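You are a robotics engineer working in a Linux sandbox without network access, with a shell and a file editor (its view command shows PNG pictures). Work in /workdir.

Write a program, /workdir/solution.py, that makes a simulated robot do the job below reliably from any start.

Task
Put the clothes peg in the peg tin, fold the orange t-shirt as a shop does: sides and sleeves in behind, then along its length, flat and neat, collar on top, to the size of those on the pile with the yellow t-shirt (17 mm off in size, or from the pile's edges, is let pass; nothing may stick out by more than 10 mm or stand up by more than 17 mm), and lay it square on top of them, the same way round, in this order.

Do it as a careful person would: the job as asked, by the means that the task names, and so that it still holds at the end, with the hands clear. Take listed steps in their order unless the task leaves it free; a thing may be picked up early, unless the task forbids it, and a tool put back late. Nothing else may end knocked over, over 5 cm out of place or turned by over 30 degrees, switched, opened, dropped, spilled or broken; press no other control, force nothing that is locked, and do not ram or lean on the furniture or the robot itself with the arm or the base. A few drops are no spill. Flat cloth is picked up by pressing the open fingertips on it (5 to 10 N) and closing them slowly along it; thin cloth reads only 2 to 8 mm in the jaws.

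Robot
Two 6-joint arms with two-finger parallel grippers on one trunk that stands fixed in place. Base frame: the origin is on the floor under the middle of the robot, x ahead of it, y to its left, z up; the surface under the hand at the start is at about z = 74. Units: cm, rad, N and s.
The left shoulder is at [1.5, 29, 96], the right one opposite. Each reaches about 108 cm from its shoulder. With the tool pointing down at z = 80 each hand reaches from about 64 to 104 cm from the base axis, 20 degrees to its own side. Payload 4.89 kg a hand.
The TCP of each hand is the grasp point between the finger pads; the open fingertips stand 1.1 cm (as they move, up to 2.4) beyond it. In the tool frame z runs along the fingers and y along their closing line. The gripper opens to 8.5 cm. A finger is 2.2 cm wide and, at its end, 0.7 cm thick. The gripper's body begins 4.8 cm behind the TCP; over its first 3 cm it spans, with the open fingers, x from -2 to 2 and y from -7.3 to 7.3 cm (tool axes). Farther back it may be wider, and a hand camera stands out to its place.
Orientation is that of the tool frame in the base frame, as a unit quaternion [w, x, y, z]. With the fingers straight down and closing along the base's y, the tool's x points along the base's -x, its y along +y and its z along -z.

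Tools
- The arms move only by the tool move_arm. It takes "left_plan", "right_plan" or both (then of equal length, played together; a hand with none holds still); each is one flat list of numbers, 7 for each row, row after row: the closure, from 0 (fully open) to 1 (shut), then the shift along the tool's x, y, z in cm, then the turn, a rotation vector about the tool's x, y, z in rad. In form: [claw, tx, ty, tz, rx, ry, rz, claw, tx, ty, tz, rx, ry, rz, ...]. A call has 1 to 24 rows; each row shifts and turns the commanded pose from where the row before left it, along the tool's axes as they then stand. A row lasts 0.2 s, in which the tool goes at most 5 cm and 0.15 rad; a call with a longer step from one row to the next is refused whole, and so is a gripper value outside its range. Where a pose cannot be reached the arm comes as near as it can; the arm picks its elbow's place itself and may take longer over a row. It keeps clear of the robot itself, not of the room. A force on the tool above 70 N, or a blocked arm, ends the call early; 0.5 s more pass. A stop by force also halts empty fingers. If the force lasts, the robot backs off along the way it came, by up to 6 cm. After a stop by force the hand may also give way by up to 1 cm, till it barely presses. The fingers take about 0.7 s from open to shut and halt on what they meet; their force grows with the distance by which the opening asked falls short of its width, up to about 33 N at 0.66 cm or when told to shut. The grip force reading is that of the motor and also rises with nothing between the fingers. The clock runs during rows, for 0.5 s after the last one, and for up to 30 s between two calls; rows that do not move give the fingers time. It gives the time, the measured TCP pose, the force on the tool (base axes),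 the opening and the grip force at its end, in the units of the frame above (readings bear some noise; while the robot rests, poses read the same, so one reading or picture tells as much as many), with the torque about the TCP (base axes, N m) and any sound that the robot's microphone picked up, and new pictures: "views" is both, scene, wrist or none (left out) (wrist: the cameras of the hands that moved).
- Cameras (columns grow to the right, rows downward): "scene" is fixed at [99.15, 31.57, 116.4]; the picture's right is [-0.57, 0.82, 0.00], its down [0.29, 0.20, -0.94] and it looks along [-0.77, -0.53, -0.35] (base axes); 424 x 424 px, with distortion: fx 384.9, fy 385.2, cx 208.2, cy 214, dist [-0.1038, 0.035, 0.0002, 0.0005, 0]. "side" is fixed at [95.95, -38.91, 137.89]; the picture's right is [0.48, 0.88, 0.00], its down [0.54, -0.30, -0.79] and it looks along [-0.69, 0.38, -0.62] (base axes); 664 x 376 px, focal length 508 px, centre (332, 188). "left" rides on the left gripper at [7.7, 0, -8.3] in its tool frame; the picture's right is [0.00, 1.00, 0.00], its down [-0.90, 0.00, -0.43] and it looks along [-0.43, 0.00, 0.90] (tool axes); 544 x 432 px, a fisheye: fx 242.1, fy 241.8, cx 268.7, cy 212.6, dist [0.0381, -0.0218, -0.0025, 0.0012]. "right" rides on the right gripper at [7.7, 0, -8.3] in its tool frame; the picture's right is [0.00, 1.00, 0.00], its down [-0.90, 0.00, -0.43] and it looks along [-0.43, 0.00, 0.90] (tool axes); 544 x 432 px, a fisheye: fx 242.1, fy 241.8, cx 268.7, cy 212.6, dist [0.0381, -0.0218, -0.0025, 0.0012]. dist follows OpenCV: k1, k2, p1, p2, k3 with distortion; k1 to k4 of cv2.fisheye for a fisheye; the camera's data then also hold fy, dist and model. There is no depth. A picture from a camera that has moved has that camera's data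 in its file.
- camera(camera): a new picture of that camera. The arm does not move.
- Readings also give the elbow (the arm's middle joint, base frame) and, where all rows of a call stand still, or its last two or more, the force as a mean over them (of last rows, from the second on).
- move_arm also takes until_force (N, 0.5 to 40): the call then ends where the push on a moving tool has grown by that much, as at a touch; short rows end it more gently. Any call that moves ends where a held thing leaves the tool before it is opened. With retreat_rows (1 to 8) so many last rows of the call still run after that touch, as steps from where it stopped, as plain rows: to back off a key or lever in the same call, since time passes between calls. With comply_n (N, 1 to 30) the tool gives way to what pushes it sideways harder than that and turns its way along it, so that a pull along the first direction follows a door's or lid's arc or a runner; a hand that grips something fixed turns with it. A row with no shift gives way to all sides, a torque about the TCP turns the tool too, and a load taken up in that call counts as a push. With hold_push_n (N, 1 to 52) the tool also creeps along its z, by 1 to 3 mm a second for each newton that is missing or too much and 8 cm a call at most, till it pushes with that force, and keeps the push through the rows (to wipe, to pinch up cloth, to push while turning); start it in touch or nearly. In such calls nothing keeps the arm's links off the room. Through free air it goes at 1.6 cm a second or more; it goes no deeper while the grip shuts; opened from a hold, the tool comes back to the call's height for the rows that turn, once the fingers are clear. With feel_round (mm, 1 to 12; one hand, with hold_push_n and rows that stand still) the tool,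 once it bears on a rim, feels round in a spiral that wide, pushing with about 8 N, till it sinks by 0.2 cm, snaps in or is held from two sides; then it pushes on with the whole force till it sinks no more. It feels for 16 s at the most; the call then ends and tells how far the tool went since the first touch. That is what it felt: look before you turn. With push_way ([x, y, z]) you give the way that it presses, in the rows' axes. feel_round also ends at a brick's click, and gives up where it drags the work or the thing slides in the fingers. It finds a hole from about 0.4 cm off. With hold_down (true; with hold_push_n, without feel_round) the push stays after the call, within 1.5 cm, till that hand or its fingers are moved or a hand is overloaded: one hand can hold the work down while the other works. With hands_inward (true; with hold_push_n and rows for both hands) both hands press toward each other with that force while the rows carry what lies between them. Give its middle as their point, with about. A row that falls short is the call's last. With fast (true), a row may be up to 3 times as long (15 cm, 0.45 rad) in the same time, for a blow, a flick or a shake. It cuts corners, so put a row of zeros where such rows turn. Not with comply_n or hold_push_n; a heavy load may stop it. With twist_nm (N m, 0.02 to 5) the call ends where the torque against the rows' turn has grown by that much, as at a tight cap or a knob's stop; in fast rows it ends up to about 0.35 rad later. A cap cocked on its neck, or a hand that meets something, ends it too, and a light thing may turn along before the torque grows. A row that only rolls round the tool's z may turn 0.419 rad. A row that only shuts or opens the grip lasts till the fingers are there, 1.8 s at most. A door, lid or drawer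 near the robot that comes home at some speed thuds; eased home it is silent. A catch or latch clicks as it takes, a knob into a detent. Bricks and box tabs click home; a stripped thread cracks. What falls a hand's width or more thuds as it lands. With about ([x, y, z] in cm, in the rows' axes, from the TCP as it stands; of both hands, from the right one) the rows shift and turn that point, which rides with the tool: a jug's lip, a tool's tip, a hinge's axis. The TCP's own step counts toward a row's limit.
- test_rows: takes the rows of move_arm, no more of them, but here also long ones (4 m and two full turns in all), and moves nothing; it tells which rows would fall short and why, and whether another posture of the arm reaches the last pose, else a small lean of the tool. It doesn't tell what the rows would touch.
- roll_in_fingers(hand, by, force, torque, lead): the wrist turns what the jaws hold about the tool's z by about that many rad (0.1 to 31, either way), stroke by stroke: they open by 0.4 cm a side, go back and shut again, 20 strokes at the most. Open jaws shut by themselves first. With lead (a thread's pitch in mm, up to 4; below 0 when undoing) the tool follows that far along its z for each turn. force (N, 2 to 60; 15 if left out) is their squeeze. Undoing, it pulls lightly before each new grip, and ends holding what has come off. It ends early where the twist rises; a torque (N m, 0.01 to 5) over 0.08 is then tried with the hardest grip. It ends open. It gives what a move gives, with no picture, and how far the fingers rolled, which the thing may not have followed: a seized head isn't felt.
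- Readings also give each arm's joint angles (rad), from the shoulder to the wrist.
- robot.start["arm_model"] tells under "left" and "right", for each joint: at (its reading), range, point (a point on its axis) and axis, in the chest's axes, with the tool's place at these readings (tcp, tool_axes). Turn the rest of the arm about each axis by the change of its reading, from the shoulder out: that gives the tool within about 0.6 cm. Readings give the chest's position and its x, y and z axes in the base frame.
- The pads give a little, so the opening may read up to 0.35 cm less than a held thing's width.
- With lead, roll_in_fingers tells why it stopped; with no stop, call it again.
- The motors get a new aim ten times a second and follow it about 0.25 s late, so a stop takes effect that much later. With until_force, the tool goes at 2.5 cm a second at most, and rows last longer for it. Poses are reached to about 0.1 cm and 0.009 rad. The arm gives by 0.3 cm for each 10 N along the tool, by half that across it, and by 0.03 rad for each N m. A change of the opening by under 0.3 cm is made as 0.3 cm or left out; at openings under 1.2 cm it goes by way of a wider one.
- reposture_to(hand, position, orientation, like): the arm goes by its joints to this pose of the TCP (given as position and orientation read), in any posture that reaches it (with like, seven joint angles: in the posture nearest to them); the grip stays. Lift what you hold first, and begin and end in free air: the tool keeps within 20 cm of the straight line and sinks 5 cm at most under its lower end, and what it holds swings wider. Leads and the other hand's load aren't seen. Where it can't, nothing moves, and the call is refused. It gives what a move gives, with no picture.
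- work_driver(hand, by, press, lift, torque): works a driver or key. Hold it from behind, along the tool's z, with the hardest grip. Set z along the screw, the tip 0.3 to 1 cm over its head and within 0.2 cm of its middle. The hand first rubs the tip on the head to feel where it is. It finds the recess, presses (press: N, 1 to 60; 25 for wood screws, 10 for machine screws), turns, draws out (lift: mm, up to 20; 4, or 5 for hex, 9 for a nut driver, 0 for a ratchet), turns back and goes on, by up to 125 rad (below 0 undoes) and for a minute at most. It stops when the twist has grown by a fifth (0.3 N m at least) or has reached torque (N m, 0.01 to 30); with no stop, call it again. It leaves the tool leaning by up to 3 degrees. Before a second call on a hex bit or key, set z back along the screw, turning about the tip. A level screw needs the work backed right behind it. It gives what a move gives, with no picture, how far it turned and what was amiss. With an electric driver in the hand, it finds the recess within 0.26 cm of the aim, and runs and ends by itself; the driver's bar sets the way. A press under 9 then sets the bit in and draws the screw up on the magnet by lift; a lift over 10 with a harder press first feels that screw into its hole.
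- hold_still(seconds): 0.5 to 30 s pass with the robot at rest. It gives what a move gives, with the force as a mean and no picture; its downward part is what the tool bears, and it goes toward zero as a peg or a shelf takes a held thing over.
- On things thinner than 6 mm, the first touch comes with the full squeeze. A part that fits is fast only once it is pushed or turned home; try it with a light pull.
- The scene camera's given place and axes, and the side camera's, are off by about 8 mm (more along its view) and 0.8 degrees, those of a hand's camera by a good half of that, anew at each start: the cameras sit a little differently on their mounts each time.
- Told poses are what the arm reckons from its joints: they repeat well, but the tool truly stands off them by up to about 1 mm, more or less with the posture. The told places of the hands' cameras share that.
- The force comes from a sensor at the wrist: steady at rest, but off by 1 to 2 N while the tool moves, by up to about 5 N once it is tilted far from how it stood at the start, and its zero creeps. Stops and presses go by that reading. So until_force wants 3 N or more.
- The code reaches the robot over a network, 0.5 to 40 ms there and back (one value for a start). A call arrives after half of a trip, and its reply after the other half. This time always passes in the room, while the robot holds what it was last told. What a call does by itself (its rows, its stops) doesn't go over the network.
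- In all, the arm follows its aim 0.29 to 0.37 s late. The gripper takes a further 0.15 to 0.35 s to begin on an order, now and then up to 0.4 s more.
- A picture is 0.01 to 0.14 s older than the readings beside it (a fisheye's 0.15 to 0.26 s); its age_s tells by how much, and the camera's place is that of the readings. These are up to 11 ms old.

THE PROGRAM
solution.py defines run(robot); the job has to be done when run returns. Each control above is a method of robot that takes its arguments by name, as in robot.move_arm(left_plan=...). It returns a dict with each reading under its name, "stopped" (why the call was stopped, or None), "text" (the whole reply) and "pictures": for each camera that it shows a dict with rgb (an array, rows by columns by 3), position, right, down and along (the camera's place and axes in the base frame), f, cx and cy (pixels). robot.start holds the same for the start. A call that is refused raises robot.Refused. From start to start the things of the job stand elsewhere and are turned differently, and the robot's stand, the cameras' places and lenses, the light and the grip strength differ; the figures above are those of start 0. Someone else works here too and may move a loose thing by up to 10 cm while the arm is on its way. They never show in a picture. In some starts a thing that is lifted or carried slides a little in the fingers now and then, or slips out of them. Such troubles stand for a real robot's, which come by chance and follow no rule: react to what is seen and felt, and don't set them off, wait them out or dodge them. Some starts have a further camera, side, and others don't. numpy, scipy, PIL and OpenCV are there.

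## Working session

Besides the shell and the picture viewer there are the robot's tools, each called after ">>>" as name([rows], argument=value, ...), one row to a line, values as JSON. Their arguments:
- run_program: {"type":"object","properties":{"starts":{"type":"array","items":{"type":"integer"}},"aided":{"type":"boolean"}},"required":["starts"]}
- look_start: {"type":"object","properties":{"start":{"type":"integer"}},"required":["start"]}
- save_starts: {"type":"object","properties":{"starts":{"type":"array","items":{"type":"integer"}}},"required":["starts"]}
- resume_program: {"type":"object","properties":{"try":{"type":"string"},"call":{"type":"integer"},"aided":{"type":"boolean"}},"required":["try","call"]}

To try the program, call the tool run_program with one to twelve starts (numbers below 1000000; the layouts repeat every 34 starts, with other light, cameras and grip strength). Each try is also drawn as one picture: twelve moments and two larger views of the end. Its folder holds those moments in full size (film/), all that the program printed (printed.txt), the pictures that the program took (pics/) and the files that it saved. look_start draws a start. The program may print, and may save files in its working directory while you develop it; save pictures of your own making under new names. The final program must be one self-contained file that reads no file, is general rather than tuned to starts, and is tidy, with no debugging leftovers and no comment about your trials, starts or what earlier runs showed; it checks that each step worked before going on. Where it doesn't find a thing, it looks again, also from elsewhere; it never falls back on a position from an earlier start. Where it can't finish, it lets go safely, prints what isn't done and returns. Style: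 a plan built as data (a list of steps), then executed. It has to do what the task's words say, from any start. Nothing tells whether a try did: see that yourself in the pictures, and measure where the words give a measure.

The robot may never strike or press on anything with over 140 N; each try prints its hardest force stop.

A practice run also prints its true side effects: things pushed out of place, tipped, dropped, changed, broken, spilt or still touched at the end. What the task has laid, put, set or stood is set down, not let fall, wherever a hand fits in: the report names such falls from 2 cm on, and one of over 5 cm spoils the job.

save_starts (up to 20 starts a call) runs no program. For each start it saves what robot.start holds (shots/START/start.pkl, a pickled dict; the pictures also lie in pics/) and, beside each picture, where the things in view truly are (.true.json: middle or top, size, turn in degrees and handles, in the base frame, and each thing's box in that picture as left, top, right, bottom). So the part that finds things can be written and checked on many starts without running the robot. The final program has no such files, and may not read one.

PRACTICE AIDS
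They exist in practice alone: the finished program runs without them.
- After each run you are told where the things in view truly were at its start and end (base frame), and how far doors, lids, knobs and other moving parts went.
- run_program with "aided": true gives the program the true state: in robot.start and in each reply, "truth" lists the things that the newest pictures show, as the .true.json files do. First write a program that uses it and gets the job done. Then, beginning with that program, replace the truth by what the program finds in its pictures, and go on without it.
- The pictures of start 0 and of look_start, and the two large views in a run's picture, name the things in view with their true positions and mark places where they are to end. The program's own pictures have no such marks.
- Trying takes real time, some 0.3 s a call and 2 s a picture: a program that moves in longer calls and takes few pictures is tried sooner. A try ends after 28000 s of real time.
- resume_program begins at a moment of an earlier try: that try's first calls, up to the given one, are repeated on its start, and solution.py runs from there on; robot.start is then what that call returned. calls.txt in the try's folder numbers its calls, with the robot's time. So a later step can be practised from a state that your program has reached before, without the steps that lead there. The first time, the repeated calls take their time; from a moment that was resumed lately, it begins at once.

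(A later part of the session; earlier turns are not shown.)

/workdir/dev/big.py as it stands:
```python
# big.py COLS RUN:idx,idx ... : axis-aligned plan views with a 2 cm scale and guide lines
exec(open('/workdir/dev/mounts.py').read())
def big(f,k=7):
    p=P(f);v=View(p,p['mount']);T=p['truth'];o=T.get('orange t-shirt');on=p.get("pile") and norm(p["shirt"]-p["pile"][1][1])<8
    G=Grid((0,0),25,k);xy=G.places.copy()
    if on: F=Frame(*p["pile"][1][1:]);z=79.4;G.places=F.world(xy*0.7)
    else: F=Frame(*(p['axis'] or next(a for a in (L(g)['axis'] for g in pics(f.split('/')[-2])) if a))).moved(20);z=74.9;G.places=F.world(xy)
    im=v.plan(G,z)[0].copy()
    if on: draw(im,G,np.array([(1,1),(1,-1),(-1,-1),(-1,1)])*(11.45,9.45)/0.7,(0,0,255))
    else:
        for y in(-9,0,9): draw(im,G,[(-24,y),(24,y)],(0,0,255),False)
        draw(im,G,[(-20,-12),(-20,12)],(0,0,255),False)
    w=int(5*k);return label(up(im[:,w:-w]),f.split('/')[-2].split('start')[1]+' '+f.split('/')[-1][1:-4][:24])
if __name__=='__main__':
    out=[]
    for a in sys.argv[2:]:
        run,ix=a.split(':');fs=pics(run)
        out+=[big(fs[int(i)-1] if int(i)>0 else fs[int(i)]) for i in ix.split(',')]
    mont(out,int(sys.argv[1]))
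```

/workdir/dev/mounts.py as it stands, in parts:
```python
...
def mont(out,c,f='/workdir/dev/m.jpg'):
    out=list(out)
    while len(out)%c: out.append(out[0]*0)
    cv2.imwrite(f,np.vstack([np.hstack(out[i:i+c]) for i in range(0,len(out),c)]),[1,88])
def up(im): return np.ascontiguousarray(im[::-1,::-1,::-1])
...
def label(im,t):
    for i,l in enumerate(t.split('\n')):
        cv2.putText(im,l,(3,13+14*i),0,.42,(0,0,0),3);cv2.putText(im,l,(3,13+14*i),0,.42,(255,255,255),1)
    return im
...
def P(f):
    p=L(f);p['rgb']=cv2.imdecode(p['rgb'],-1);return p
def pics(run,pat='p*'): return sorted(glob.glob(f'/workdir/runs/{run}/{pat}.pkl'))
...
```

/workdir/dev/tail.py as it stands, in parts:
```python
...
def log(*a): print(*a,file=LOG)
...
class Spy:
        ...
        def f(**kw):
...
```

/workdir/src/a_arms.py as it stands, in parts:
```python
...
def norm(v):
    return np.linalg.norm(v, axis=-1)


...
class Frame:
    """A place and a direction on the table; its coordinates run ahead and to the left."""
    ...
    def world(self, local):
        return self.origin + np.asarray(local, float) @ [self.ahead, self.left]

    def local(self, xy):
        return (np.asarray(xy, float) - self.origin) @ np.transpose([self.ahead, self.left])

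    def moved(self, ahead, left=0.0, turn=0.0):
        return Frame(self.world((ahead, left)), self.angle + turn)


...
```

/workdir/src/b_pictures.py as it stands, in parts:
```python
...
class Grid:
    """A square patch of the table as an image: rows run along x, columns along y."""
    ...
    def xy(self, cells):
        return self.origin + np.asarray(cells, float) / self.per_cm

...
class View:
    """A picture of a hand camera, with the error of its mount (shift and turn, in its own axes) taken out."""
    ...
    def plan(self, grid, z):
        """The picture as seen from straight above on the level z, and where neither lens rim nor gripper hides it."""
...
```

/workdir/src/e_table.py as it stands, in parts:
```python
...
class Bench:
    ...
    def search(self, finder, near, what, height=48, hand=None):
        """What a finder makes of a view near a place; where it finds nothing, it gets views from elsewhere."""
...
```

View /workdir/dev/m.jpg

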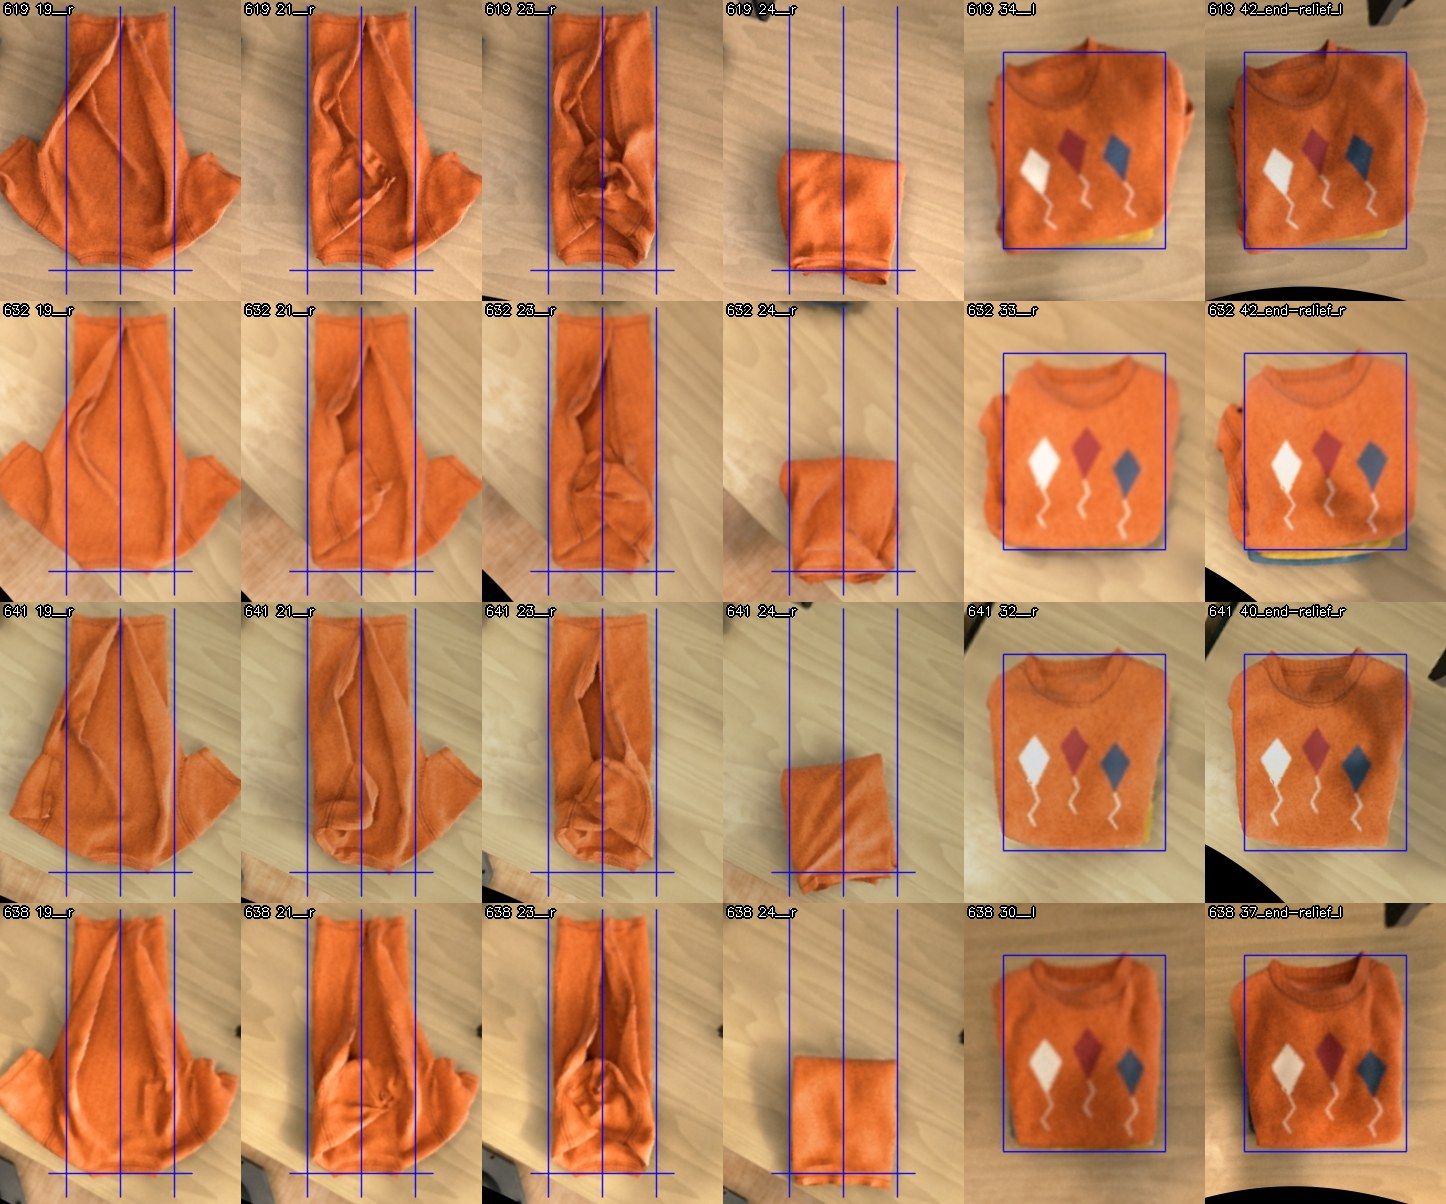

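```bash
cd /workdir && diff <(sed -n '1,/dev harness/p' runs/054_start581/solution.py) <(cat src/*.py) | cut -c1-200; python - <<'E'
exec(open('/workdir/dev/big.py').read().split("if __name__")[0])
out=[]
runs=['054_start%d'%s for s in (582,595,600,581,588,589,591,592,596,601,605)]+['055_start%d'%s for s in (612,617,624,634,642,643,645)]
for run in runs:
    fs=pics(run);i=max(k for k,f in enumerate(fs) if 'fold_sleeve' in f)
    out+=[big(fs[k],4.4) for k in (i-3,i+1,i+2)]
mont(out,9)
E
```

```text
1216c1216
<     hand = fold_over(bench, anchor, outward, way * (bench.pile.width / 2 - HEM_IN), -0.3, 1.1)
---
>     hand = fold_over(bench, anchor, outward, way * (bench.pile.width / 2 - 1.35), -0.3, 1.1)
1220,1222d1219
< HEM_IN, SLEEVE_BITE, SLEEVE_DRAW, STRIP_IN = 1.6, 3.3, 1.4, 0.3
< 
< 
1228c1225,1227
<     station = np.clip(local[local[:, 1] > local[:, 1].max() - 4.5, 0].max() - SLEEVE_BITE, 11, 16.5)
---
>     reach = local[:, 1].max()
>     inset += np.interp(reach, (19, 21), (0.6, 0))   # a sleeve whose cuff is turned over unrolls a little on the way
>     station = np.clip(local[local[:, 1] > reach - 4.5, 0].max() - 3.3, 11, 16.5)
1232c1231
<     hand = fold_over(bench, ends[1] - 2.0 * outward, outward, way * (half - inset), SLEEVE_DRAW, height)
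---
>     hand = fold_over(bench, ends[1] - 2.0 * outward, outward, way * (half - inset), 1.4, height)
1235,1238c1234,1237
<     excess = shoulder and (way * axis.local(shoulder.outline)[:, 1])[axis.local(shoulder.outline)[:, 0] < 11].max() - (half - STRIP_IN)
<     pull = min(1.5 * (excess or 0), 1.4, way * axis.local(arms.tip(hand)[:2])[1] + half - 2.4)
<     if pull > 0.3:
<         arms.move({hand: [(arms.tip(hand) - at(pull * (way * axis.left + 0.4 * axis.ahead), 0),)]}, step=2)
---
>     excess = shoulder and (way * axis.local(shoulder.outline)[:, 1])[axis.local(shoulder.outline)[:, 0] < 11].max() - (half - 0.3)
>     pull = min(excess or 0, 1.0, way * axis.local(arms.tip(hand)[:2])[1] + half - 2.4)
>     if pull > 0.2:
>         arms.move({hand: [(arms.tip(hand) - at(pull * way * axis.left, 0),)]}, step=2)
1252,1254d1250
< HEM_BITE, HEM_SHORT, PACKET_BITE = 2.0, -2.0, 3.5
< 
< 
1267,1268c1263,1264
<     anchors = {hand: shape.edge(axis.world((30, SIDE[hand] * aside)), axis.ahead) - HEM_BITE * axis.ahead for hand in HANDS}
<     pinch(arms, twin_bites(anchors, axis), HEM_BITE + 1.2, 0.3)
---
>     anchors = {hand: shape.edge(axis.world((30, SIDE[hand] * aside)), axis.ahead) - 2.0 * axis.ahead for hand in HANDS}
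>     pinch(arms, twin_bites(anchors, axis), 3.2, 0.3)
1271,1274c1267,1269
<     start, end = axis.local(span.frame.origin)[0], HEM_SHORT + HEM_BITE
<     middle, radius = (start + end) / 2, (start - end) / 2
<     span.move([(axis.moved(middle + radius * np.cos(angle)), TABLE + 1.5 + 0.6 * radius * np.sin(angle))
<                for angle in np.radians([30, 60, 90, 120, 150])] + [(axis.moved(end), TABLE + 1.8)], step=3.5, rest=1)
---
>     radius = axis.local(span.frame.origin)[0] / 2
>     span.move([(axis.moved(radius + radius * np.cos(angle)), TABLE + 1.5 + 0.6 * radius * np.sin(angle))
>                for angle in np.radians([30, 60, 90, 120, 150])] + [(axis, TABLE + 1.8)], step=3.5, rest=1)
1288a1284
>     """Whether the packet has about the pile's size; its loose ends only fall in line once it hangs from the hands."""
1291c1287
<     return (np.abs(size - (bench.pile.length, bench.pile.width)) < 2.2).all()
---
>     return (np.abs(size - (bench.pile.length, bench.pile.width)) < 4.5).all()
1377c1373
<     return (sides[0] - sides[1]) / 2 if all(5 < side < 14 for side in sides) else 0
---
>     return (sides[0] - sides[1]) / 2 - 0.2 if all(5 < side < 14 for side in sides) else 0
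1380,1381c1376,1377
< def lay_on_pile(bench):
<     """Lifts the packet by its fold and lays it on the pile toward the robot, which turns it face up."""
---
> def lift_packet(bench):
>     """Lifts the packet by its fold, well within its sides; gives the hands' span, its length and how far left of its middle it is held."""
1388,1392c1384,1388
<     length = fold - bounds(shape, axis)[0, 0] + 1.3
<     grip = axis.moved(fold - PACKET_BITE)
<     bites = twin_bites({hand: grip.world((0, 6.5 * SIDE[hand])) for hand in HANDS}, axis)
<     pinch(arms, {hand: bite._replace(swing=slant_over(bench.pile, hand) * axis.left) for hand, bite in bites.items()},
<           PACKET_BITE + 1.5, 0.4)
---
>     left, right = np.minimum(half_widths(shape, axis, (fold - 3.5, fold - 2)).min(0) - 2.3, 6.5)
>     half, off_centre = max((left + right) / 2, 4.8), (left - right) / 2
>     grip = axis.moved(fold - 3.5, off_centre)
>     bites = twin_bites({hand: grip.world((0, half * SIDE[hand])) for hand in HANDS}, axis)
>     pinch(arms, {hand: bite._replace(swing=slant_over(bench.pile, hand) * axis.left) for hand, bite in bites.items()}, 5.0, 0.4)
1394c1390
<     span.half = 6.65
---
>     span.half = half + 0.15
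1396a1393,1405
>     return span, fold - bounds(shape, axis)[0, 0] + 1.3, off_centre
> 
> 
> def lay_on_pile(bench):
>     """Lays the hanging packet on the pile toward the robot, which turns it face up; if it comes down aside, it is lifted again."""
>     span, length, shift = lift_packet(bench)
>     hanging, touching, halfway = (length / 2, length - 1.5), (length / 2 - 2.5, length - 6), (length / 2 - 10.5, length - 13.8)
> 
>     def stations(*points):
>         """Points over the pile, on a line that is shifted to the left at the collar, and less so at the fold."""
>         line = bench.pile.frame.moved(0, 0.6 * shift, np.degrees(0.8 * shift / length))
>         return [(line.moved(ahead), bench.pile.top + height) for ahead, height in points]
> 
1398,1399c1407
<         pile, top = bench.pile.frame, bench.pile.top
<         span.move([(pile.moved(length / 2), top + length - 1.5)], step=4, rest=1)
---
>         span.move(stations(hanging), step=4, rest=1)
1401c1409
<         if seen is None or norm(seen.frame.origin - pile.origin) < 2:
---
>         if seen is None or norm(seen.frame.origin - bench.pile.frame.origin) < 2:
1404,1411d1411
< 
<     def stations(shift, *points):
<         """Points on the way down, along a line that is shifted to the left at the collar, and less so at the fold."""
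<         line = pile.moved(0, 0.6 * shift, np.degrees(0.8 * shift / length))
<         return [(line.moved(ahead), top + height) for ahead, height in points]
< 
<     hanging, touching, halfway = (length / 2, length - 1.5), (length / 2 - 2.5, length - 6), (length / 2 - 10.5, length - 13.8)
<     shift = 0
1413c1413
<         span.move(stations(shift, touching, halfway), step=3, rest=1)
---
>         span.move(stations(touching, halfway), step=3, rest=1)
1415c1415
<         if abs(aside) < 0.5 or not tries_left:
---
>         if abs(aside) < 0.7 or not tries_left:
1417c1417
<         span.move(stations(shift, touching, hanging), step=3)
---
>         span.move(stations(touching, hanging), step=3)
1419,1422c1419,1422
<         span.move(stations(shift, hanging), step=0.5, rest=3)
<     span.move(stations(shift, (7.0 - length / 2, 3.8), (3.8 - length / 2, 1.1)), step=3, rest=1)
<     let_go(arms, dict.fromkeys(HANDS, -3.5 * pile.ahead), rise=0.3)
<     bench.shirt = pile.origin
---
>         span.move(stations(hanging), step=0.5, rest=3)
>     span.move(stations((7.0 - length / 2, 3.8), (3.8 - length / 2, 1.1)), step=3, rest=1)
>     let_go(bench.arms, dict.fromkeys(HANDS, -3.5 * bench.pile.frame.ahead), rise=0.3)
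>     bench.shirt = bench.pile.frame.origin
1548,1549d1547
< 
< # ================= dev harness
```

View /workdir/dev/m.jpg

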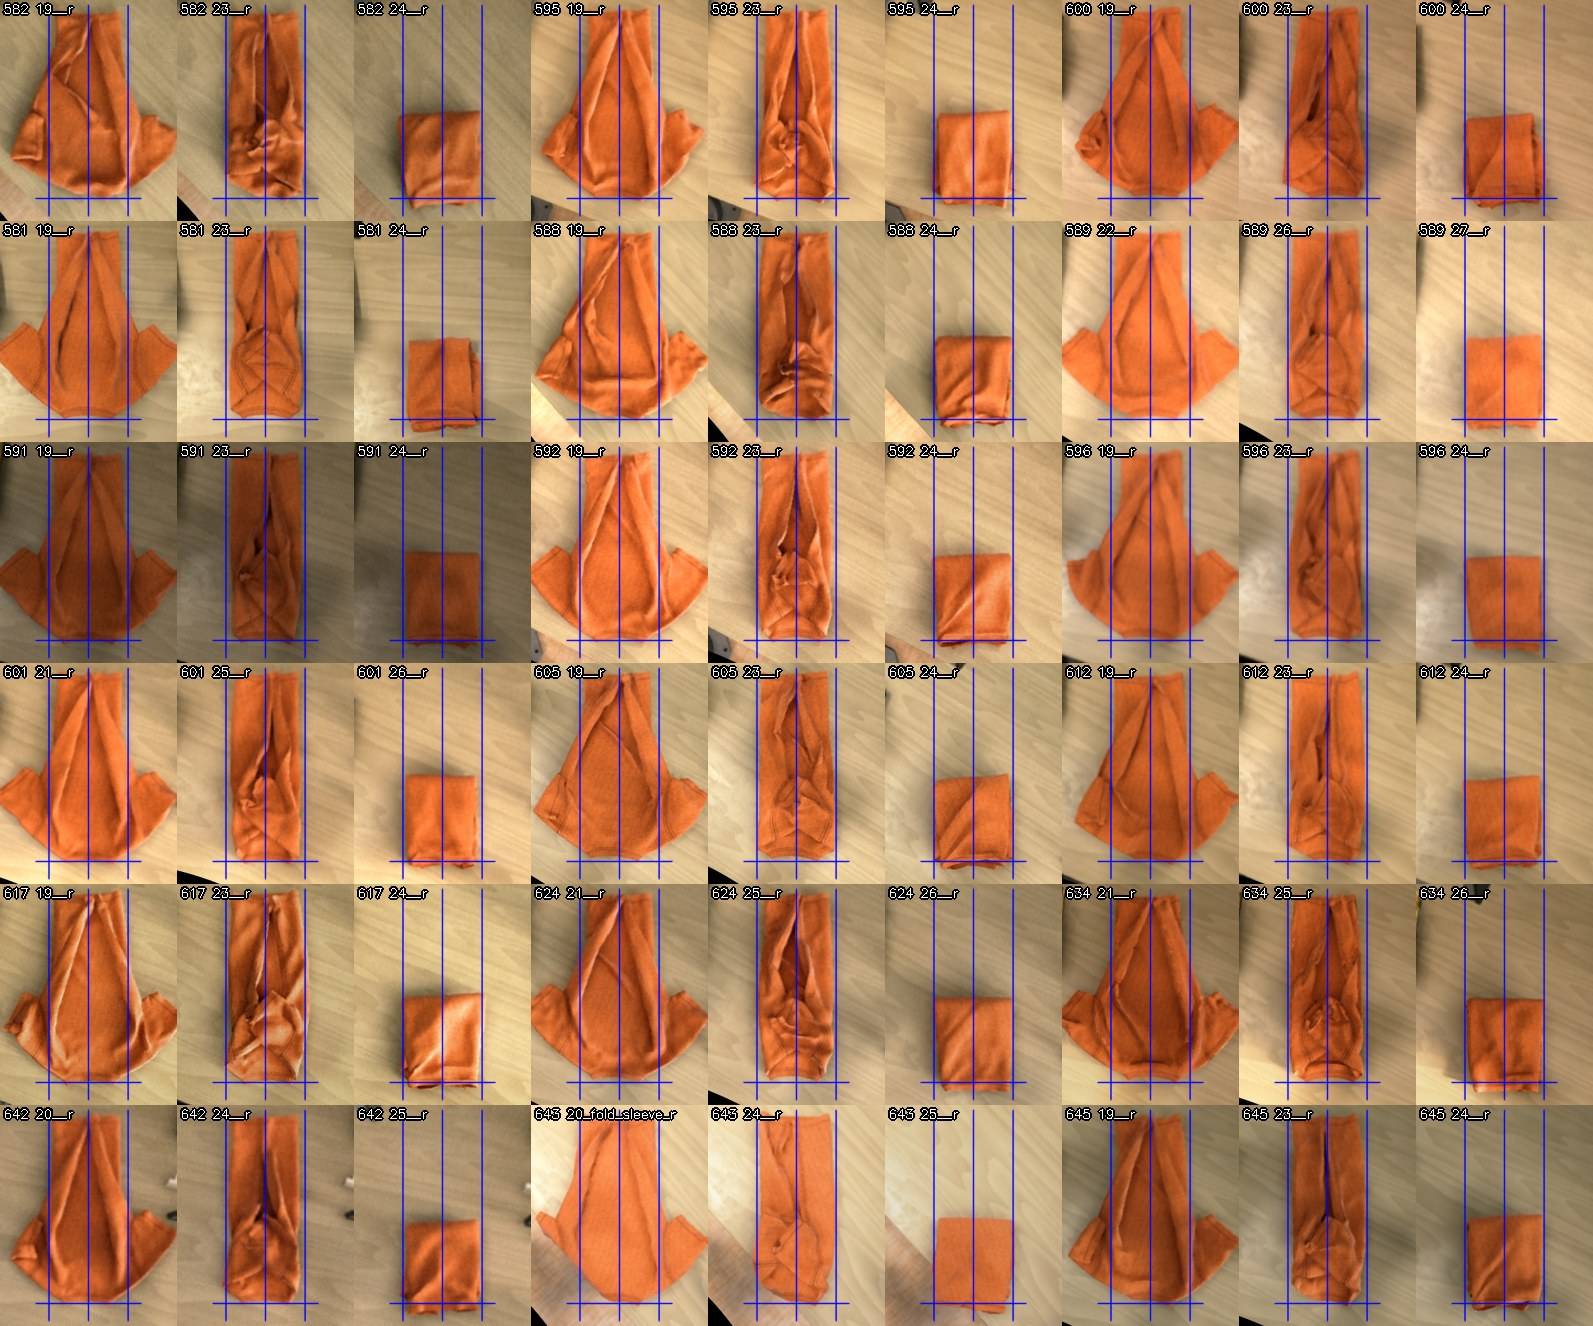

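```bash
cd /workdir && python - <<'E'
exec(open('/workdir/dev/big.py').read().split("if __name__")[0])
out=[]
runs=['054_start%d'%s for s in (582,588,605,592)]+['055_start%d'%s for s in (619,632,641,624,638,645)]
for run in runs:
    fs=pics(run);i=max(k for k,f in enumerate(fs) if 'fold_sleeve' in f)
    out+=[big(fs[k],6.4) for k in (i-5,i-4,i-3)]
mont(out,6)
E
grep -h -A4 "== 4" runs/05[45]_start{582,588,605,592,619,632,641,624,638,645}/log.txt 2>/dev/null| grep "fold_over"; grep -h -A7 "== 4" runs/05[45]_start{582,588,605,592,619,632,641,624,638,645}/log.txt 2>/dev/null| grep "easiest\|l:z"|cut -c1-150
```

```text
  [91] 188.6s fold_over [80.3, -7.61] [-0.73, 0.69] 7.50 -0.30 1.10
  [90] 182.7s fold_over [83.75, -12.07] [-0.75, 0.67] 7.37 -0.30 1.10
  [90] 181.6s fold_over [76.97, -7.38] [-0.53, 0.85] 7.48 -0.30 1.10
  [92] 183.1s fold_over [78.5, -10.09] [-0.47, 0.88] 7.40 -0.30 1.10
  [91] 177.9s fold_over [77.91, -14.23] [-0.32, 0.95] 7.65 -0.30 1.10
  [88] 172.1s fold_over [84.11, -12.28] [-0.7, 0.71] 7.54 -0.30 1.10
  [90] 179.7s fold_over [78.81, -21.34] [-0.45, 0.89] 7.50 -0.30 1.10
  [118] 221.7s fold_over [75.94, -1.47] [-0.47, 0.88] 7.54 -0.30 1.10
  [90] 169.8s fold_over [80.9, -0.89] [-0.49, 0.87] 7.63 -0.30 1.10
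  [92] 175.2s fold_over [74.9, -0.3] [-0.45, 0.89] 7.63 -0.30 1.10
       easiest_axes -> {r:yaw47,lean0}
         l:z104.2 w2.6 r:z74.3 w0.25 T[[80.3,-7.2,74.4],[91.3,-16.5,75.8],[86.6,-50.0,74.1],[58.3,-33.6,76.0]] n[63.2,-46.9,74.3] top76.9 o0.77
       easiest_axes -> {r:yaw48,lean0}
         l:z103.9 w2.59 r:z74.2 w0.24 T[[84.1,-11.5,75.9],[94.4,-20.4,75.8],[90.8,-55.3,74.3],[60.7,-35.6,75.4]] n[67.5,-51.4,74.6] top76.8 o0.78
       easiest_axes -> {r:yaw32,lean0}
         l:z104.0 w2.6 r:z74.3 w0.24 T[[78.0,-6.5,75.8],[85.8,-18.8,76.2],[72.7,-48.7,74.2],[47.0,-24.4,76.1]] n[50.2,-41.0,74.5] top76.9 o0.8
       easiest_axes -> {r:yaw28,lean0}
         l:z104.0 w2.55 r:z74.2 w0.24 T[[80.2,-8.9,75.3],[85.5,-21.7,75.6],[72.5,-52.1,74.1],[45.7,-16.0,75.0]] n[49.8,-41.6,74.4] top76.7 o0.84
       easiest_axes -> {r:yaw19,lean0}
         l:z103.9 w2.6 r:z74.2 w0.24 T[[80.4,-13.3,74.6],[84.5,-27.5,75.6],[64.5,-54.2,74.7],[47.7,-15.7,75.3]] n[44.4,-40.7,74.4] top76.9 o0.84
       easiest_axes -> {r:yaw44,lean0}
         l:z104.0 w2.59 r:z74.3 w0.22 T[[85.2,-10.8,74.6],[95.9,-21.8,75.8],[89.4,-53.5,75.3],[61.7,-28.3,67.5]] n[65.7,-50.7,74.2] top76.8 o0.78
       easiest_axes -> {r:yaw27,lean0}
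         l:z104.0 w2.59 r:z74.2 w0.22 T[[80.3,-20.3,74.6],[86.5,-32.9,76.3],[70.2,-63.6,74.7],[48.8,-37.2,75.9]] n[48.9,-52.2,74.5] top76.8 o0.78
       easiest_axes -> {r:yaw28,lean0}
         l:z103.8 w2.62 r:z74.2 w0.23 T[[77.1,0.2,74.5],[84.5,-12.9,75.5],[69.2,-43.0,74.7],[43.6,-6.9,74.9]] n[47.7,-32.9,74.4] top76.7 o0.83
       easiest_axes -> {r:yaw29,lean0}
         l:z103.9 w2.56 r:z74.3 w0.32 T[[82.6,0.5,75.3],[89.9,-13.3,76.7],[75.3,-41.6,74.7],[48.2,-8.5,74.8]] n[53.2,-33.6,74.4] top76.9 o0.83
       easiest_axes -> {r:yaw27,lean0}
         l:z104.0 w2.59 r:z74.3 w0.32 T[[76.1,0.8,76.2],[83.4,-12.2,75.4],[66.2,-41.9,74.6],[43.7,-13.7,75.6]] n[45.2,-30.5,74.2] top77.0 o0.79
```

View /workdir/dev/m.jpg

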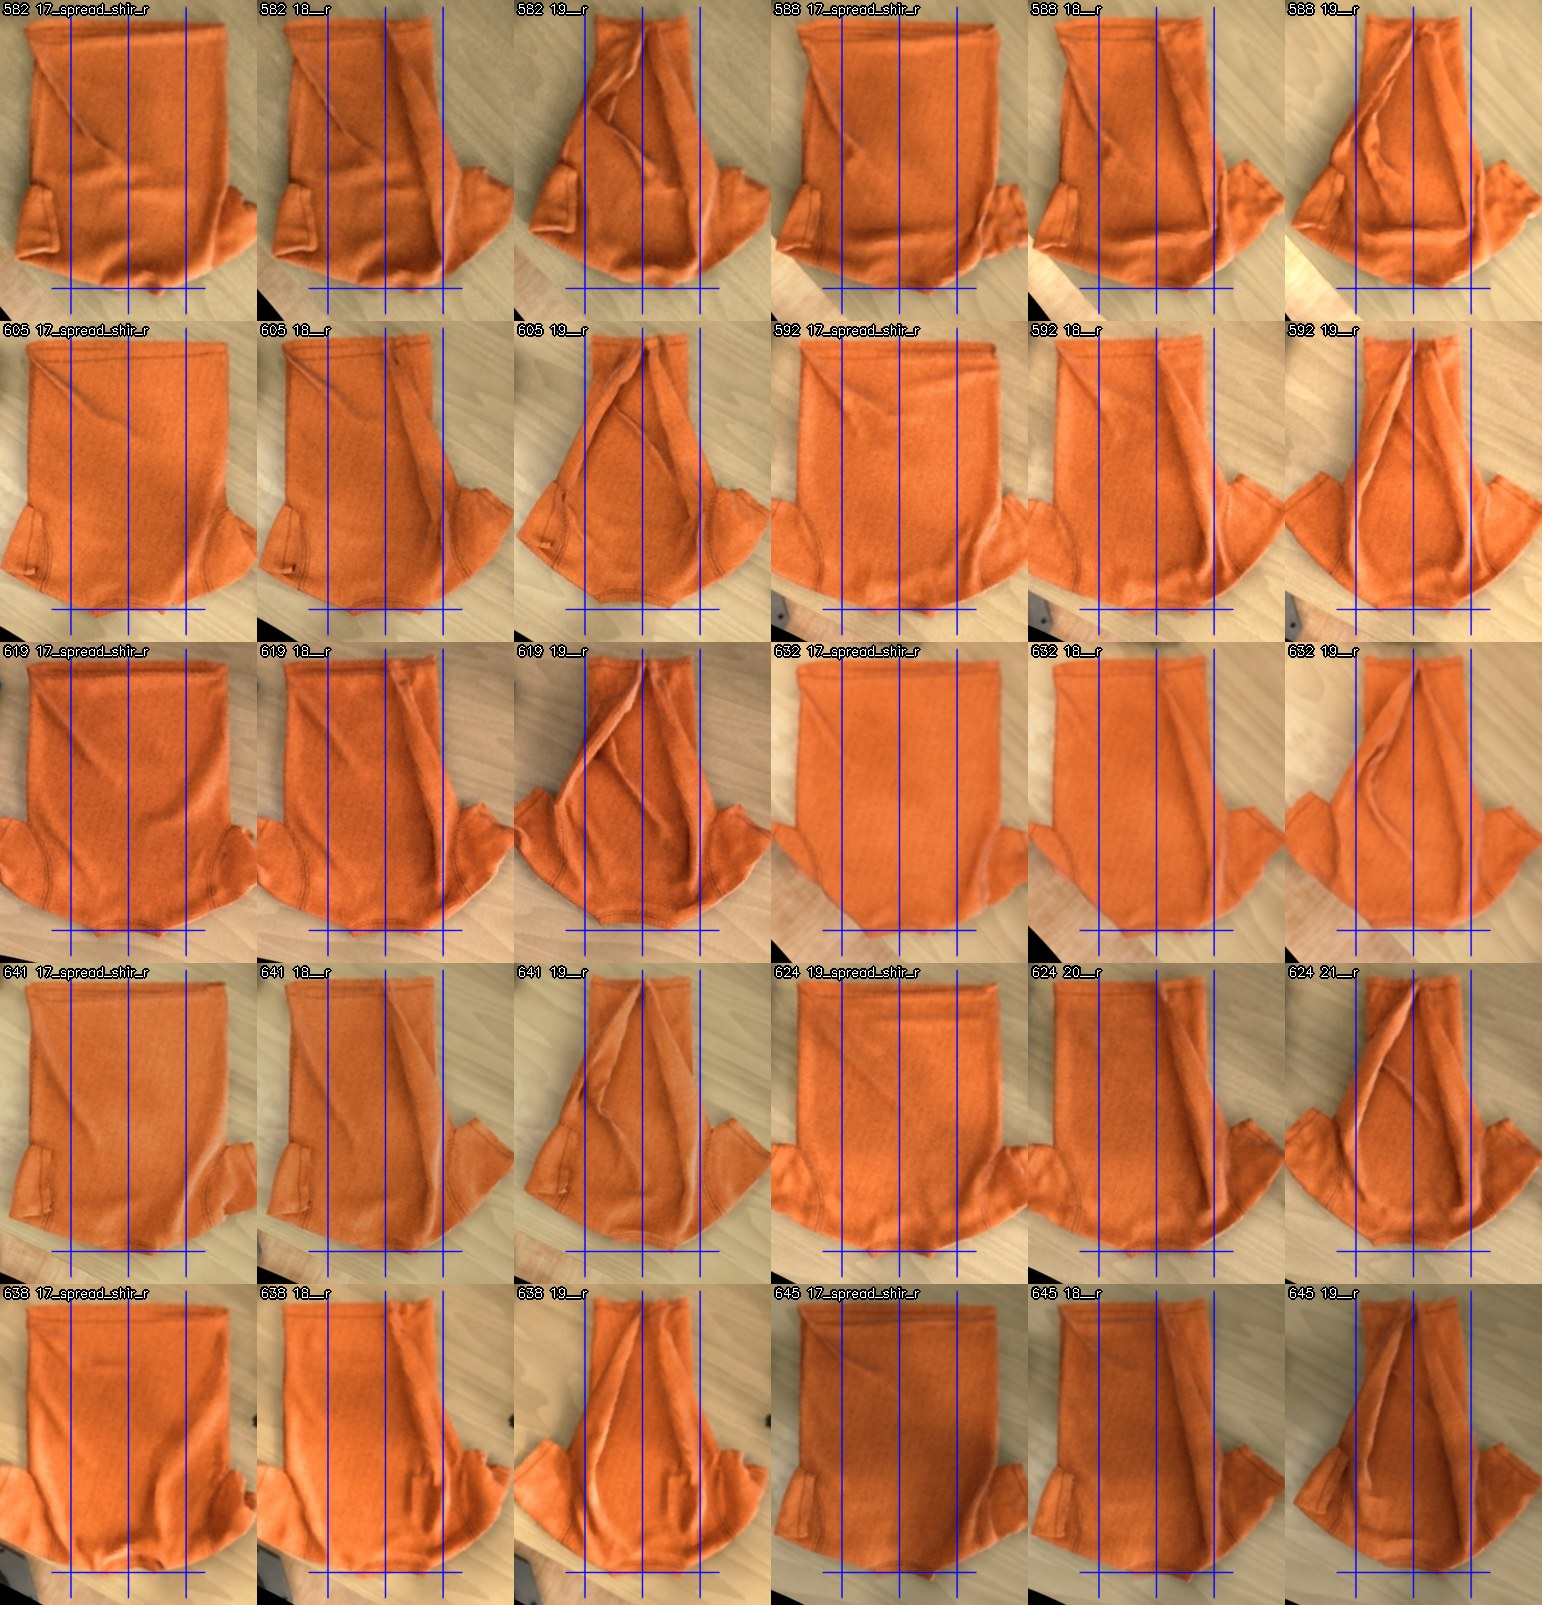

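```bash
cd /workdir && cat > dev/pleat.py <<'E'
exec(open('/workdir/dev/mounts.py').read());import re
out=[];rows=[]
for run in sorted(glob.glob('/workdir/runs/05[2-5]_*')):
    t=open(run+'/log.txt').read()
    if '== 3' not in t: continue
    t=t.split('== 3')[0];f=re.findall(r'pic (\S+)',t)[-1];s=t[t.rfind('lay_by_hem S'):]
    m=re.search(r'F\(\[(\S+), (\S+)\],(\S+)\)\n.*?room_for -> F\(\[(\S+), (\S+)\],(\S+)\).*?pinch \{l:B\((\[.*?\]).*?r:B\((\[.*?\]).*?l:z\S+ w(\S+) r:z\S+ w(\S+) T(\S+) .*?half (\S+).*?let_go \{l:\[.*?T(\S+) n(\S+) .*?find_flat_shirt -> F\(\[(\S+), (\S+)\],(\S+)\)',s,re.S)
    A=Frame((float(m[15]),float(m[16])),float(m[17]));p=P(f'{run}/{f}.pkl');v=View(p,p['mount']);G=Grid((0,0),13,6);xy=G.places.copy();G.places=A.moved(31,6).world(xy)
    im=v.plan(G,74.6)[0];g=np.log(ndimage.gaussian_filter(im[...,0].astype(float),1.5));hp=g-ndimage.gaussian_filter(g,6)
    sel=(np.abs(xy[...,0])<7)&(xy[...,1]>-3)&(xy[...,1]<6);e=100*np.percentile(np.abs(hp[sel]),98)
    H=Frame((float(m[1]),float(m[2])),float(m[3]));bl,br=np.array(eval(m[7])),np.array(eval(m[8]));c=np.array(eval(m[11]))
    rows.append((e,f"{run[-3:]} e{e:4.1f} lay{float(m[6]):3.0f} hem{H.angle:5.0f} ang{A.angle-float(m[6]):5.1f} w {m[9]} {m[10]} half {m[12]} span {norm(bl-br)/2:.1f} cl {(H.local(c[0,:2])-H.local(bl)).round(1)} z{c[0,2]} cr {(H.local(c[1,:2])-H.local(br)).round(1)} z{c[1,2]}",label(up(im),f'{run[-3:]} {e:.1f}')))
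rows.sort(key=lambda r:r[0])
for r in rows: print(r[1])
mont([r[2] for r in rows],10)
E
python dev/pleat.py
```

```text
643 e 0.4 lay 50 hem  177 ang -1.9 w 0.29 0.16 half 15.6 span 14.7 cl [ 0.2 -1. ] z74.2 cr [0.2 1.1] z74.9
535 e 0.6 lay  0 hem    3 ang  0.9 w 0.33 0.33 half 14.46 span 14.4 cl [1.  1.3] z75.3 cr [0.3 0.3] z75.1
542 e 1.2 lay 45 hem -160 ang  0.5 w 0.41 0.27 half 15.55 span 14.6 cl [ 0.2 -0.7] z74.8 cr [0.3 0.6] z75.0
531 e 2.1 lay 11 hem   13 ang  1.0 w 0.26 0.29 half 14.99 span 14.4 cl [0.4 1.8] z74.9 cr [ 0.2 -0.2] z75.2
525 e 2.1 lay 35 hem -172 ang -2.1 w 0.25 0.15 half 15.95 span 14.8 cl [ 0.2 -0.8] z74.3 cr [0.2 1.3] z74.7
581 e 2.4 lay  5 hem -176 ang  0.1 w 0.4 0.23 half 15.4 span 14.6 cl [ 0.1 -1.2] z74.9 cr [0.1 1.2] z74.6
601 e 2.4 lay 24 hem  179 ang -1.1 w 0.24 0.24 half 15.56 span 14.6 cl [ 0.3 -1.6] z74.2 cr [0.1 1. ] z74.9
544 e 2.5 lay 20 hem -164 ang -3.8 w 0.35 0.17 half 15.55 span 14.4 cl [ 0.2 -1. ] z74.3 cr [1.3 2. ] z74.9
546 e 2.5 lay 25 hem -168 ang  0.6 w 0.27 0.24 half 15.35 span 14.5 cl [ 0.4 -0.6] z74.2 cr [0.2 1.3] z75.3
565 e 2.9 lay 10 hem  179 ang -2.4 w 0.19 0.16 half 16.04 span 14.8 cl [ 0.  -1.2] z74.1 cr [-0.   0.7] z74.9
568 e 2.9 lay 15 hem -161 ang  2.1 w 0.48 0.28 half 15.35 span 14.4 cl [ 0.1 -1.6] z75.0 cr [0.2 1.3] z75.1
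559 e 2.9 lay 34 hem -176 ang -0.8 w 0.4 0.19 half 16.45 span 14.9 cl [ 0.4 -1.2] z74.1 cr [0.2 0.7] z74.9
550 e 3.1 lay 25 hem -169 ang  0.8 w 0.36 0.24 half 15.8 span 14.9 cl [ 0.4 -1.2] z74.1 cr [-0.   0.4] z75.0
632 e 3.3 lay 45 hem  180 ang -0.5 w 0.18 0.18 half 15.65 span 14.8 cl [ 0.4 -0.6] z74.2 cr [0.1 1.1] z74.4
591 e 3.3 lay 19 hem  162 ang -0.4 w 0.47 0.2 half 15.7 span 14.2 cl [ 0.3 -0.3] z75.6 cr [0.2 0.5] z74.9
526 e 3.4 lay 30 hem -160 ang -2.6 w 0.24 0.24 half 15.75 span 14.5 cl [ 0.2 -1. ] z74.9 cr [-0.1  1.3] z74.9
538 e 3.6 lay 25 hem  164 ang -0.3 w 0.24 0.35 half 15.25 span 14.4 cl [ 0.1 -0.1] z74.7 cr [0.3 0.5] z74.9
539 e 4.0 lay 25 hem -167 ang  1.5 w 0.24 0.24 half 15.9 span 14.7 cl [ 0.3 -1.1] z74.2 cr [0.3 0.7] z75.0
563 e 4.3 lay 25 hem -177 ang  3.0 w 0.16 0.26 half 15.65 span 14.8 cl [ 0.3 -1. ] z74.1 cr [0.1 0.5] z75.2
556 e 4.5 lay 25 hem  177 ang -0.8 w 0.17 0.17 half 16.54 span 15.0 cl [ 0.4 -1.2] z74.1 cr [0.3 0.9] z74.6
596 e 4.6 lay 20 hem -177 ang -0.8 w 0.2 0.17 half 15.75 span 14.2 cl [0.1 0.1] z74.3 cr [0.2 1.5] z74.7
573 e 5.0 lay 25 hem -170 ang  2.0 w 0.2 0.24 half 15.6 span 14.7 cl [ 0.3 -0.9] z74.1 cr [-0.   1.5] z74.6
624 e 5.0 lay 25 hem -175 ang  3.1 w 0.23 0.19 half 15.82 span 14.7 cl [ 0.2 -0.6] z75.0 cr [0.  1.1] z74.7
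634 e 5.2 lay 24 hem  167 ang  1.5 w 0.27 0.31 half 15.55 span 14.5 cl [ 0.1 -1.7] z74.3 cr [ 0.2 -0.1] z75.0
589 e 5.5 lay 30 hem  174 ang  2.6 w 0.2 0.39 half 15.95 span 14.7 cl [ 0.2 -1.3] z74.2 cr [0.1 0. ] z75.3
518 e 5.7 lay 39 hem -179 ang  0.3 w 0.16 0.21 half 15.74 span 14.8 cl [ 0.3 -1.2] z74.1 cr [0.2 1.1] z74.9
638 e 6.0 lay 30 hem -167 ang -1.0 w 0.29 0.19 half 16.35 span 14.9 cl [ 0.1 -1. ] z74.3 cr [0.  1.1] z74.7
529 e 6.4 lay 25 hem -175 ang  0.5 w 0.24 0.24 half 16.0 span 14.8 cl [ 0.2 -1.1] z74.4 cr [0.1 1.3] z74.6
641 e 6.6 lay 25 hem -165 ang  1.8 w 0.22 0.3 half 15.6 span 14.7 cl [ 0.2 -0.7] z74.7 cr [0.1 1.4] z74.5
600 e 7.1 lay 25 hem -178 ang -2.9 w 0.23 0.21 half 15.49 span 14.6 cl [ 0.2 -1.3] z74.7 cr [0.1 1.4] z74.7
615 e 7.5 lay 15 hem  180 ang  2.2 w 0.24 0.29 half 16.18 span 14.6 cl [0. 0.] z74.2 cr [0.4 1.1] z74.3
612 e 7.5 lay 25 hem -161 ang -1.0 w 0.21 0.21 half 16.15 span 14.6 cl [ 0.1 -0.9] z74.1 cr [0.2 1.7] z74.8
645 e 7.6 lay 26 hem -160 ang  1.0 w 0.25 0.25 half 15.89 span 14.6 cl [ 0.2 -0.9] z74.4 cr [0.2 1.1] z75.0
511 e 7.8 lay 25 hem  166 ang  2.5 w 0.2 0.24 half 15.92 span 14.1 cl [ 0.3 -0.8] z74.1 cr [0.2 1.1] z74.7
569 e 7.9 lay  0 hem -174 ang -0.6 w 0.16 0.16 half 16.35 span 14.8 cl [ 0.3 -0.7] z74.2 cr [0.3 1.3] z74.7
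595 e 8.1 lay 20 hem  178 ang  1.9 w 0.2 0.23 half 15.85 span 14.4 cl [ 0.2 -0.4] z74.2 cr [0.3 1.1] z74.9
582 e 8.5 lay 45 hem -178 ang  1.7 w 0.19 0.19 half 15.85 span 14.7 cl [ 0.1 -1.4] z74.2 cr [0.2 1. ] z74.8
592 e 9.2 lay 25 hem -167 ang  3.1 w 0.15 0.24 half 15.95 span 14.7 cl [ 0.2 -0.5] z74.1 cr [-0.   1.7] z74.1
527 e 9.6 lay 20 hem -161 ang -1.0 w 0.2 0.2 half 16.25 span 14.8 cl [ 0.3 -0.9] z74.3 cr [0.2 0.7] z74.9
642 e10.5 lay 10 hem -164 ang  4.1 w 0.2 0.23 half 15.8 span 14.6 cl [ 0.3 -0.9] z74.3 cr [0.1 1.1] z74.9
605 e10.6 lay 30 hem -174 ang  2.3 w 0.2 0.29 half 15.95 span 14.7 cl [ 0.2 -0.9] z74.2 cr [0.2 1.3] z74.9
519 e10.8 lay 15 hem -178 ang -1.1 w 0.24 0.15 half 16.1 span 14.3 cl [ 0.1 -0.5] z74.2 cr [0.2 0.7] z74.9
549 e11.1 lay 20 hem -165 ang -2.1 w 0.19 0.15 half 15.91 span 14.8 cl [ 0.2 -1.1] z74.2 cr [0.  1.1] z74.5
619 e11.4 lay 20 hem  174 ang -1.1 w 0.2 0.2 half 15.95 span 14.5 cl [-0.  -0.7] z74.9 cr [0.2 1.2] z74.7
561 e11.6 lay 20 hem -162 ang  2.4 w 0.48 0.18 half 15.9 span 14.7 cl [ 0.5 -0.8] z74.1 cr [0.2 1.2] z74.8
617 e12.3 lay 20 hem -169 ang  1.7 w 0.15 0.4 half 15.8 span 14.6 cl [ 0.3 -0.6] z74.1 cr [0.3 1.4] z74.3
588 e12.5 lay 45 hem -173 ang  3.2 w 0.31 0.36 half 15.65 span 14.5 cl [ 0.3 -1. ] z74.1 cr [0.1 1.2] z74.6
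585 e14.2 lay 20 hem -161 ang -2.1 w 0.2 0.15 half 15.9 span 14.7 cl [ 0.2 -0.5] z74.2 cr [0.  1.7] z74.6
```

View /workdir/dev/m.jpg

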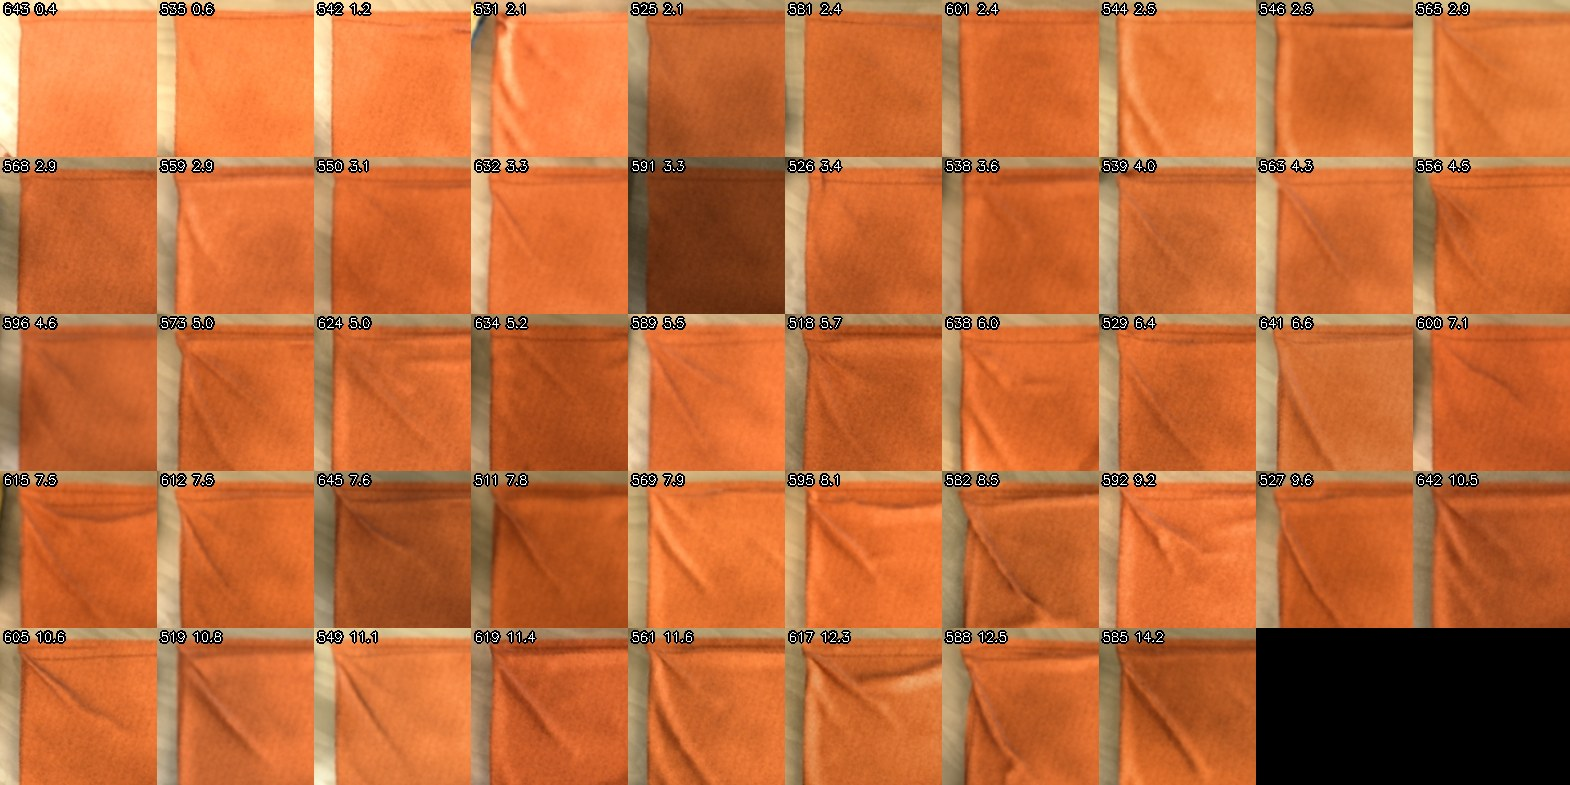

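```bash
cd /workdir && for r in runs/055_*; do python - <<E
import os,glob
d="$r";t0=float(open(d+'/log.txt').readline())
print(d[-3:],round(t0-1798464240),[(f.split('state')[1][:-3],round(os.path.getmtime(f)-t0)) for f in sorted(glob.glob(d+'/state*'))][2:5],round(os.path.getmtime(d+'/log.txt')-t0))
E
done; ls runs | awk -F_ '{print $1}' | uniq -c | tr '\n' ' '; ls runs | grep -v "_start[0-9]*$" | head; cat runs/055_start619/calls.txt | sed -n 58,82p | cut -c1-150
```

```text
612 -35 [('032_2', 151), ('079_3', 663), ('090_4', 726)] 1546
615 0 [('032_2', 146), ('080_3', 725), ('090_4', 776)] 1322
617 -35 [('032_2', 153), ('077_3', 654), ('088_4', 723)] 1520
619 0 [('032_2', 147), ('080_3', 716), ('091_4', 783)] 1576
624 -37 [('032_2', 134), ('107_3', 1021), ('118_4', 1091)] 1695
632 -35 [('032_2', 137), ('078_3', 713), ('088_4', 771)] 1642
634 -5 [('032_2', 144), ('101_3', 1070), ('112_4', 1140)] 1896
638 0 [('032_2', 145), ('080_3', 643), ('090_4', 703)] 1455
641 1 [('032_2', 141), ('079_3', 693), ('090_4', 757)] 1567
642 -35 [('032_2', 149), ('079_3', 699), ('098_3', 727)] 1535
643 0 [('032_2', 144), ('077_3', 705), ('088_4', 776)] 1691
645 -37 [('032_2', 150), ('080_3', 730), ('092_4', 795)] 1520
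      1 003       1 004       3 005      12 006      12 007       1 008       1 009       1 010       1 011       1 012       1 013      12 014       1 015       1 016       6 017       6 018       1 019       1 020       1 021       1 022       1 023      10 024       6 025       1 026       1 027       1 028       1 029       8 030       1 031       1 032       1 033       1 034       1 035       1 036       4 037       1 038       6 039       6 040       6 041       1 042       1 043       1 044       1 045      12 046       6 047       6 048      12 049      12 050      12 051      12 052      12 053      12 054      12 055 58 111.9 s move_arm
59 114.3 s move_arm
60 115.8 s move_arm
61 117.2 s move_arm
62 120.5 s move_arm
63 120.5 s camera
64 128.0 s move_arm
65 129.1 s move_arm
66 131.4 s move_arm
67 132.4 s move_arm
68 134.5 s move_arm
69 138.7 s move_arm
70 140.0 s move_arm
71 141.2 s move_arm
72 142.5 s move_arm
73 143.8 s move_arm
74 145.0 s move_arm
75 146.3 s move_arm
76 151.1 s move_arm
77 152.7 s move_arm
78 154.4 s move_arm
79 158.2 s move_arm
80 158.2 s camera
81 160.1 s move_arm
82 162.9 s move_arm
```

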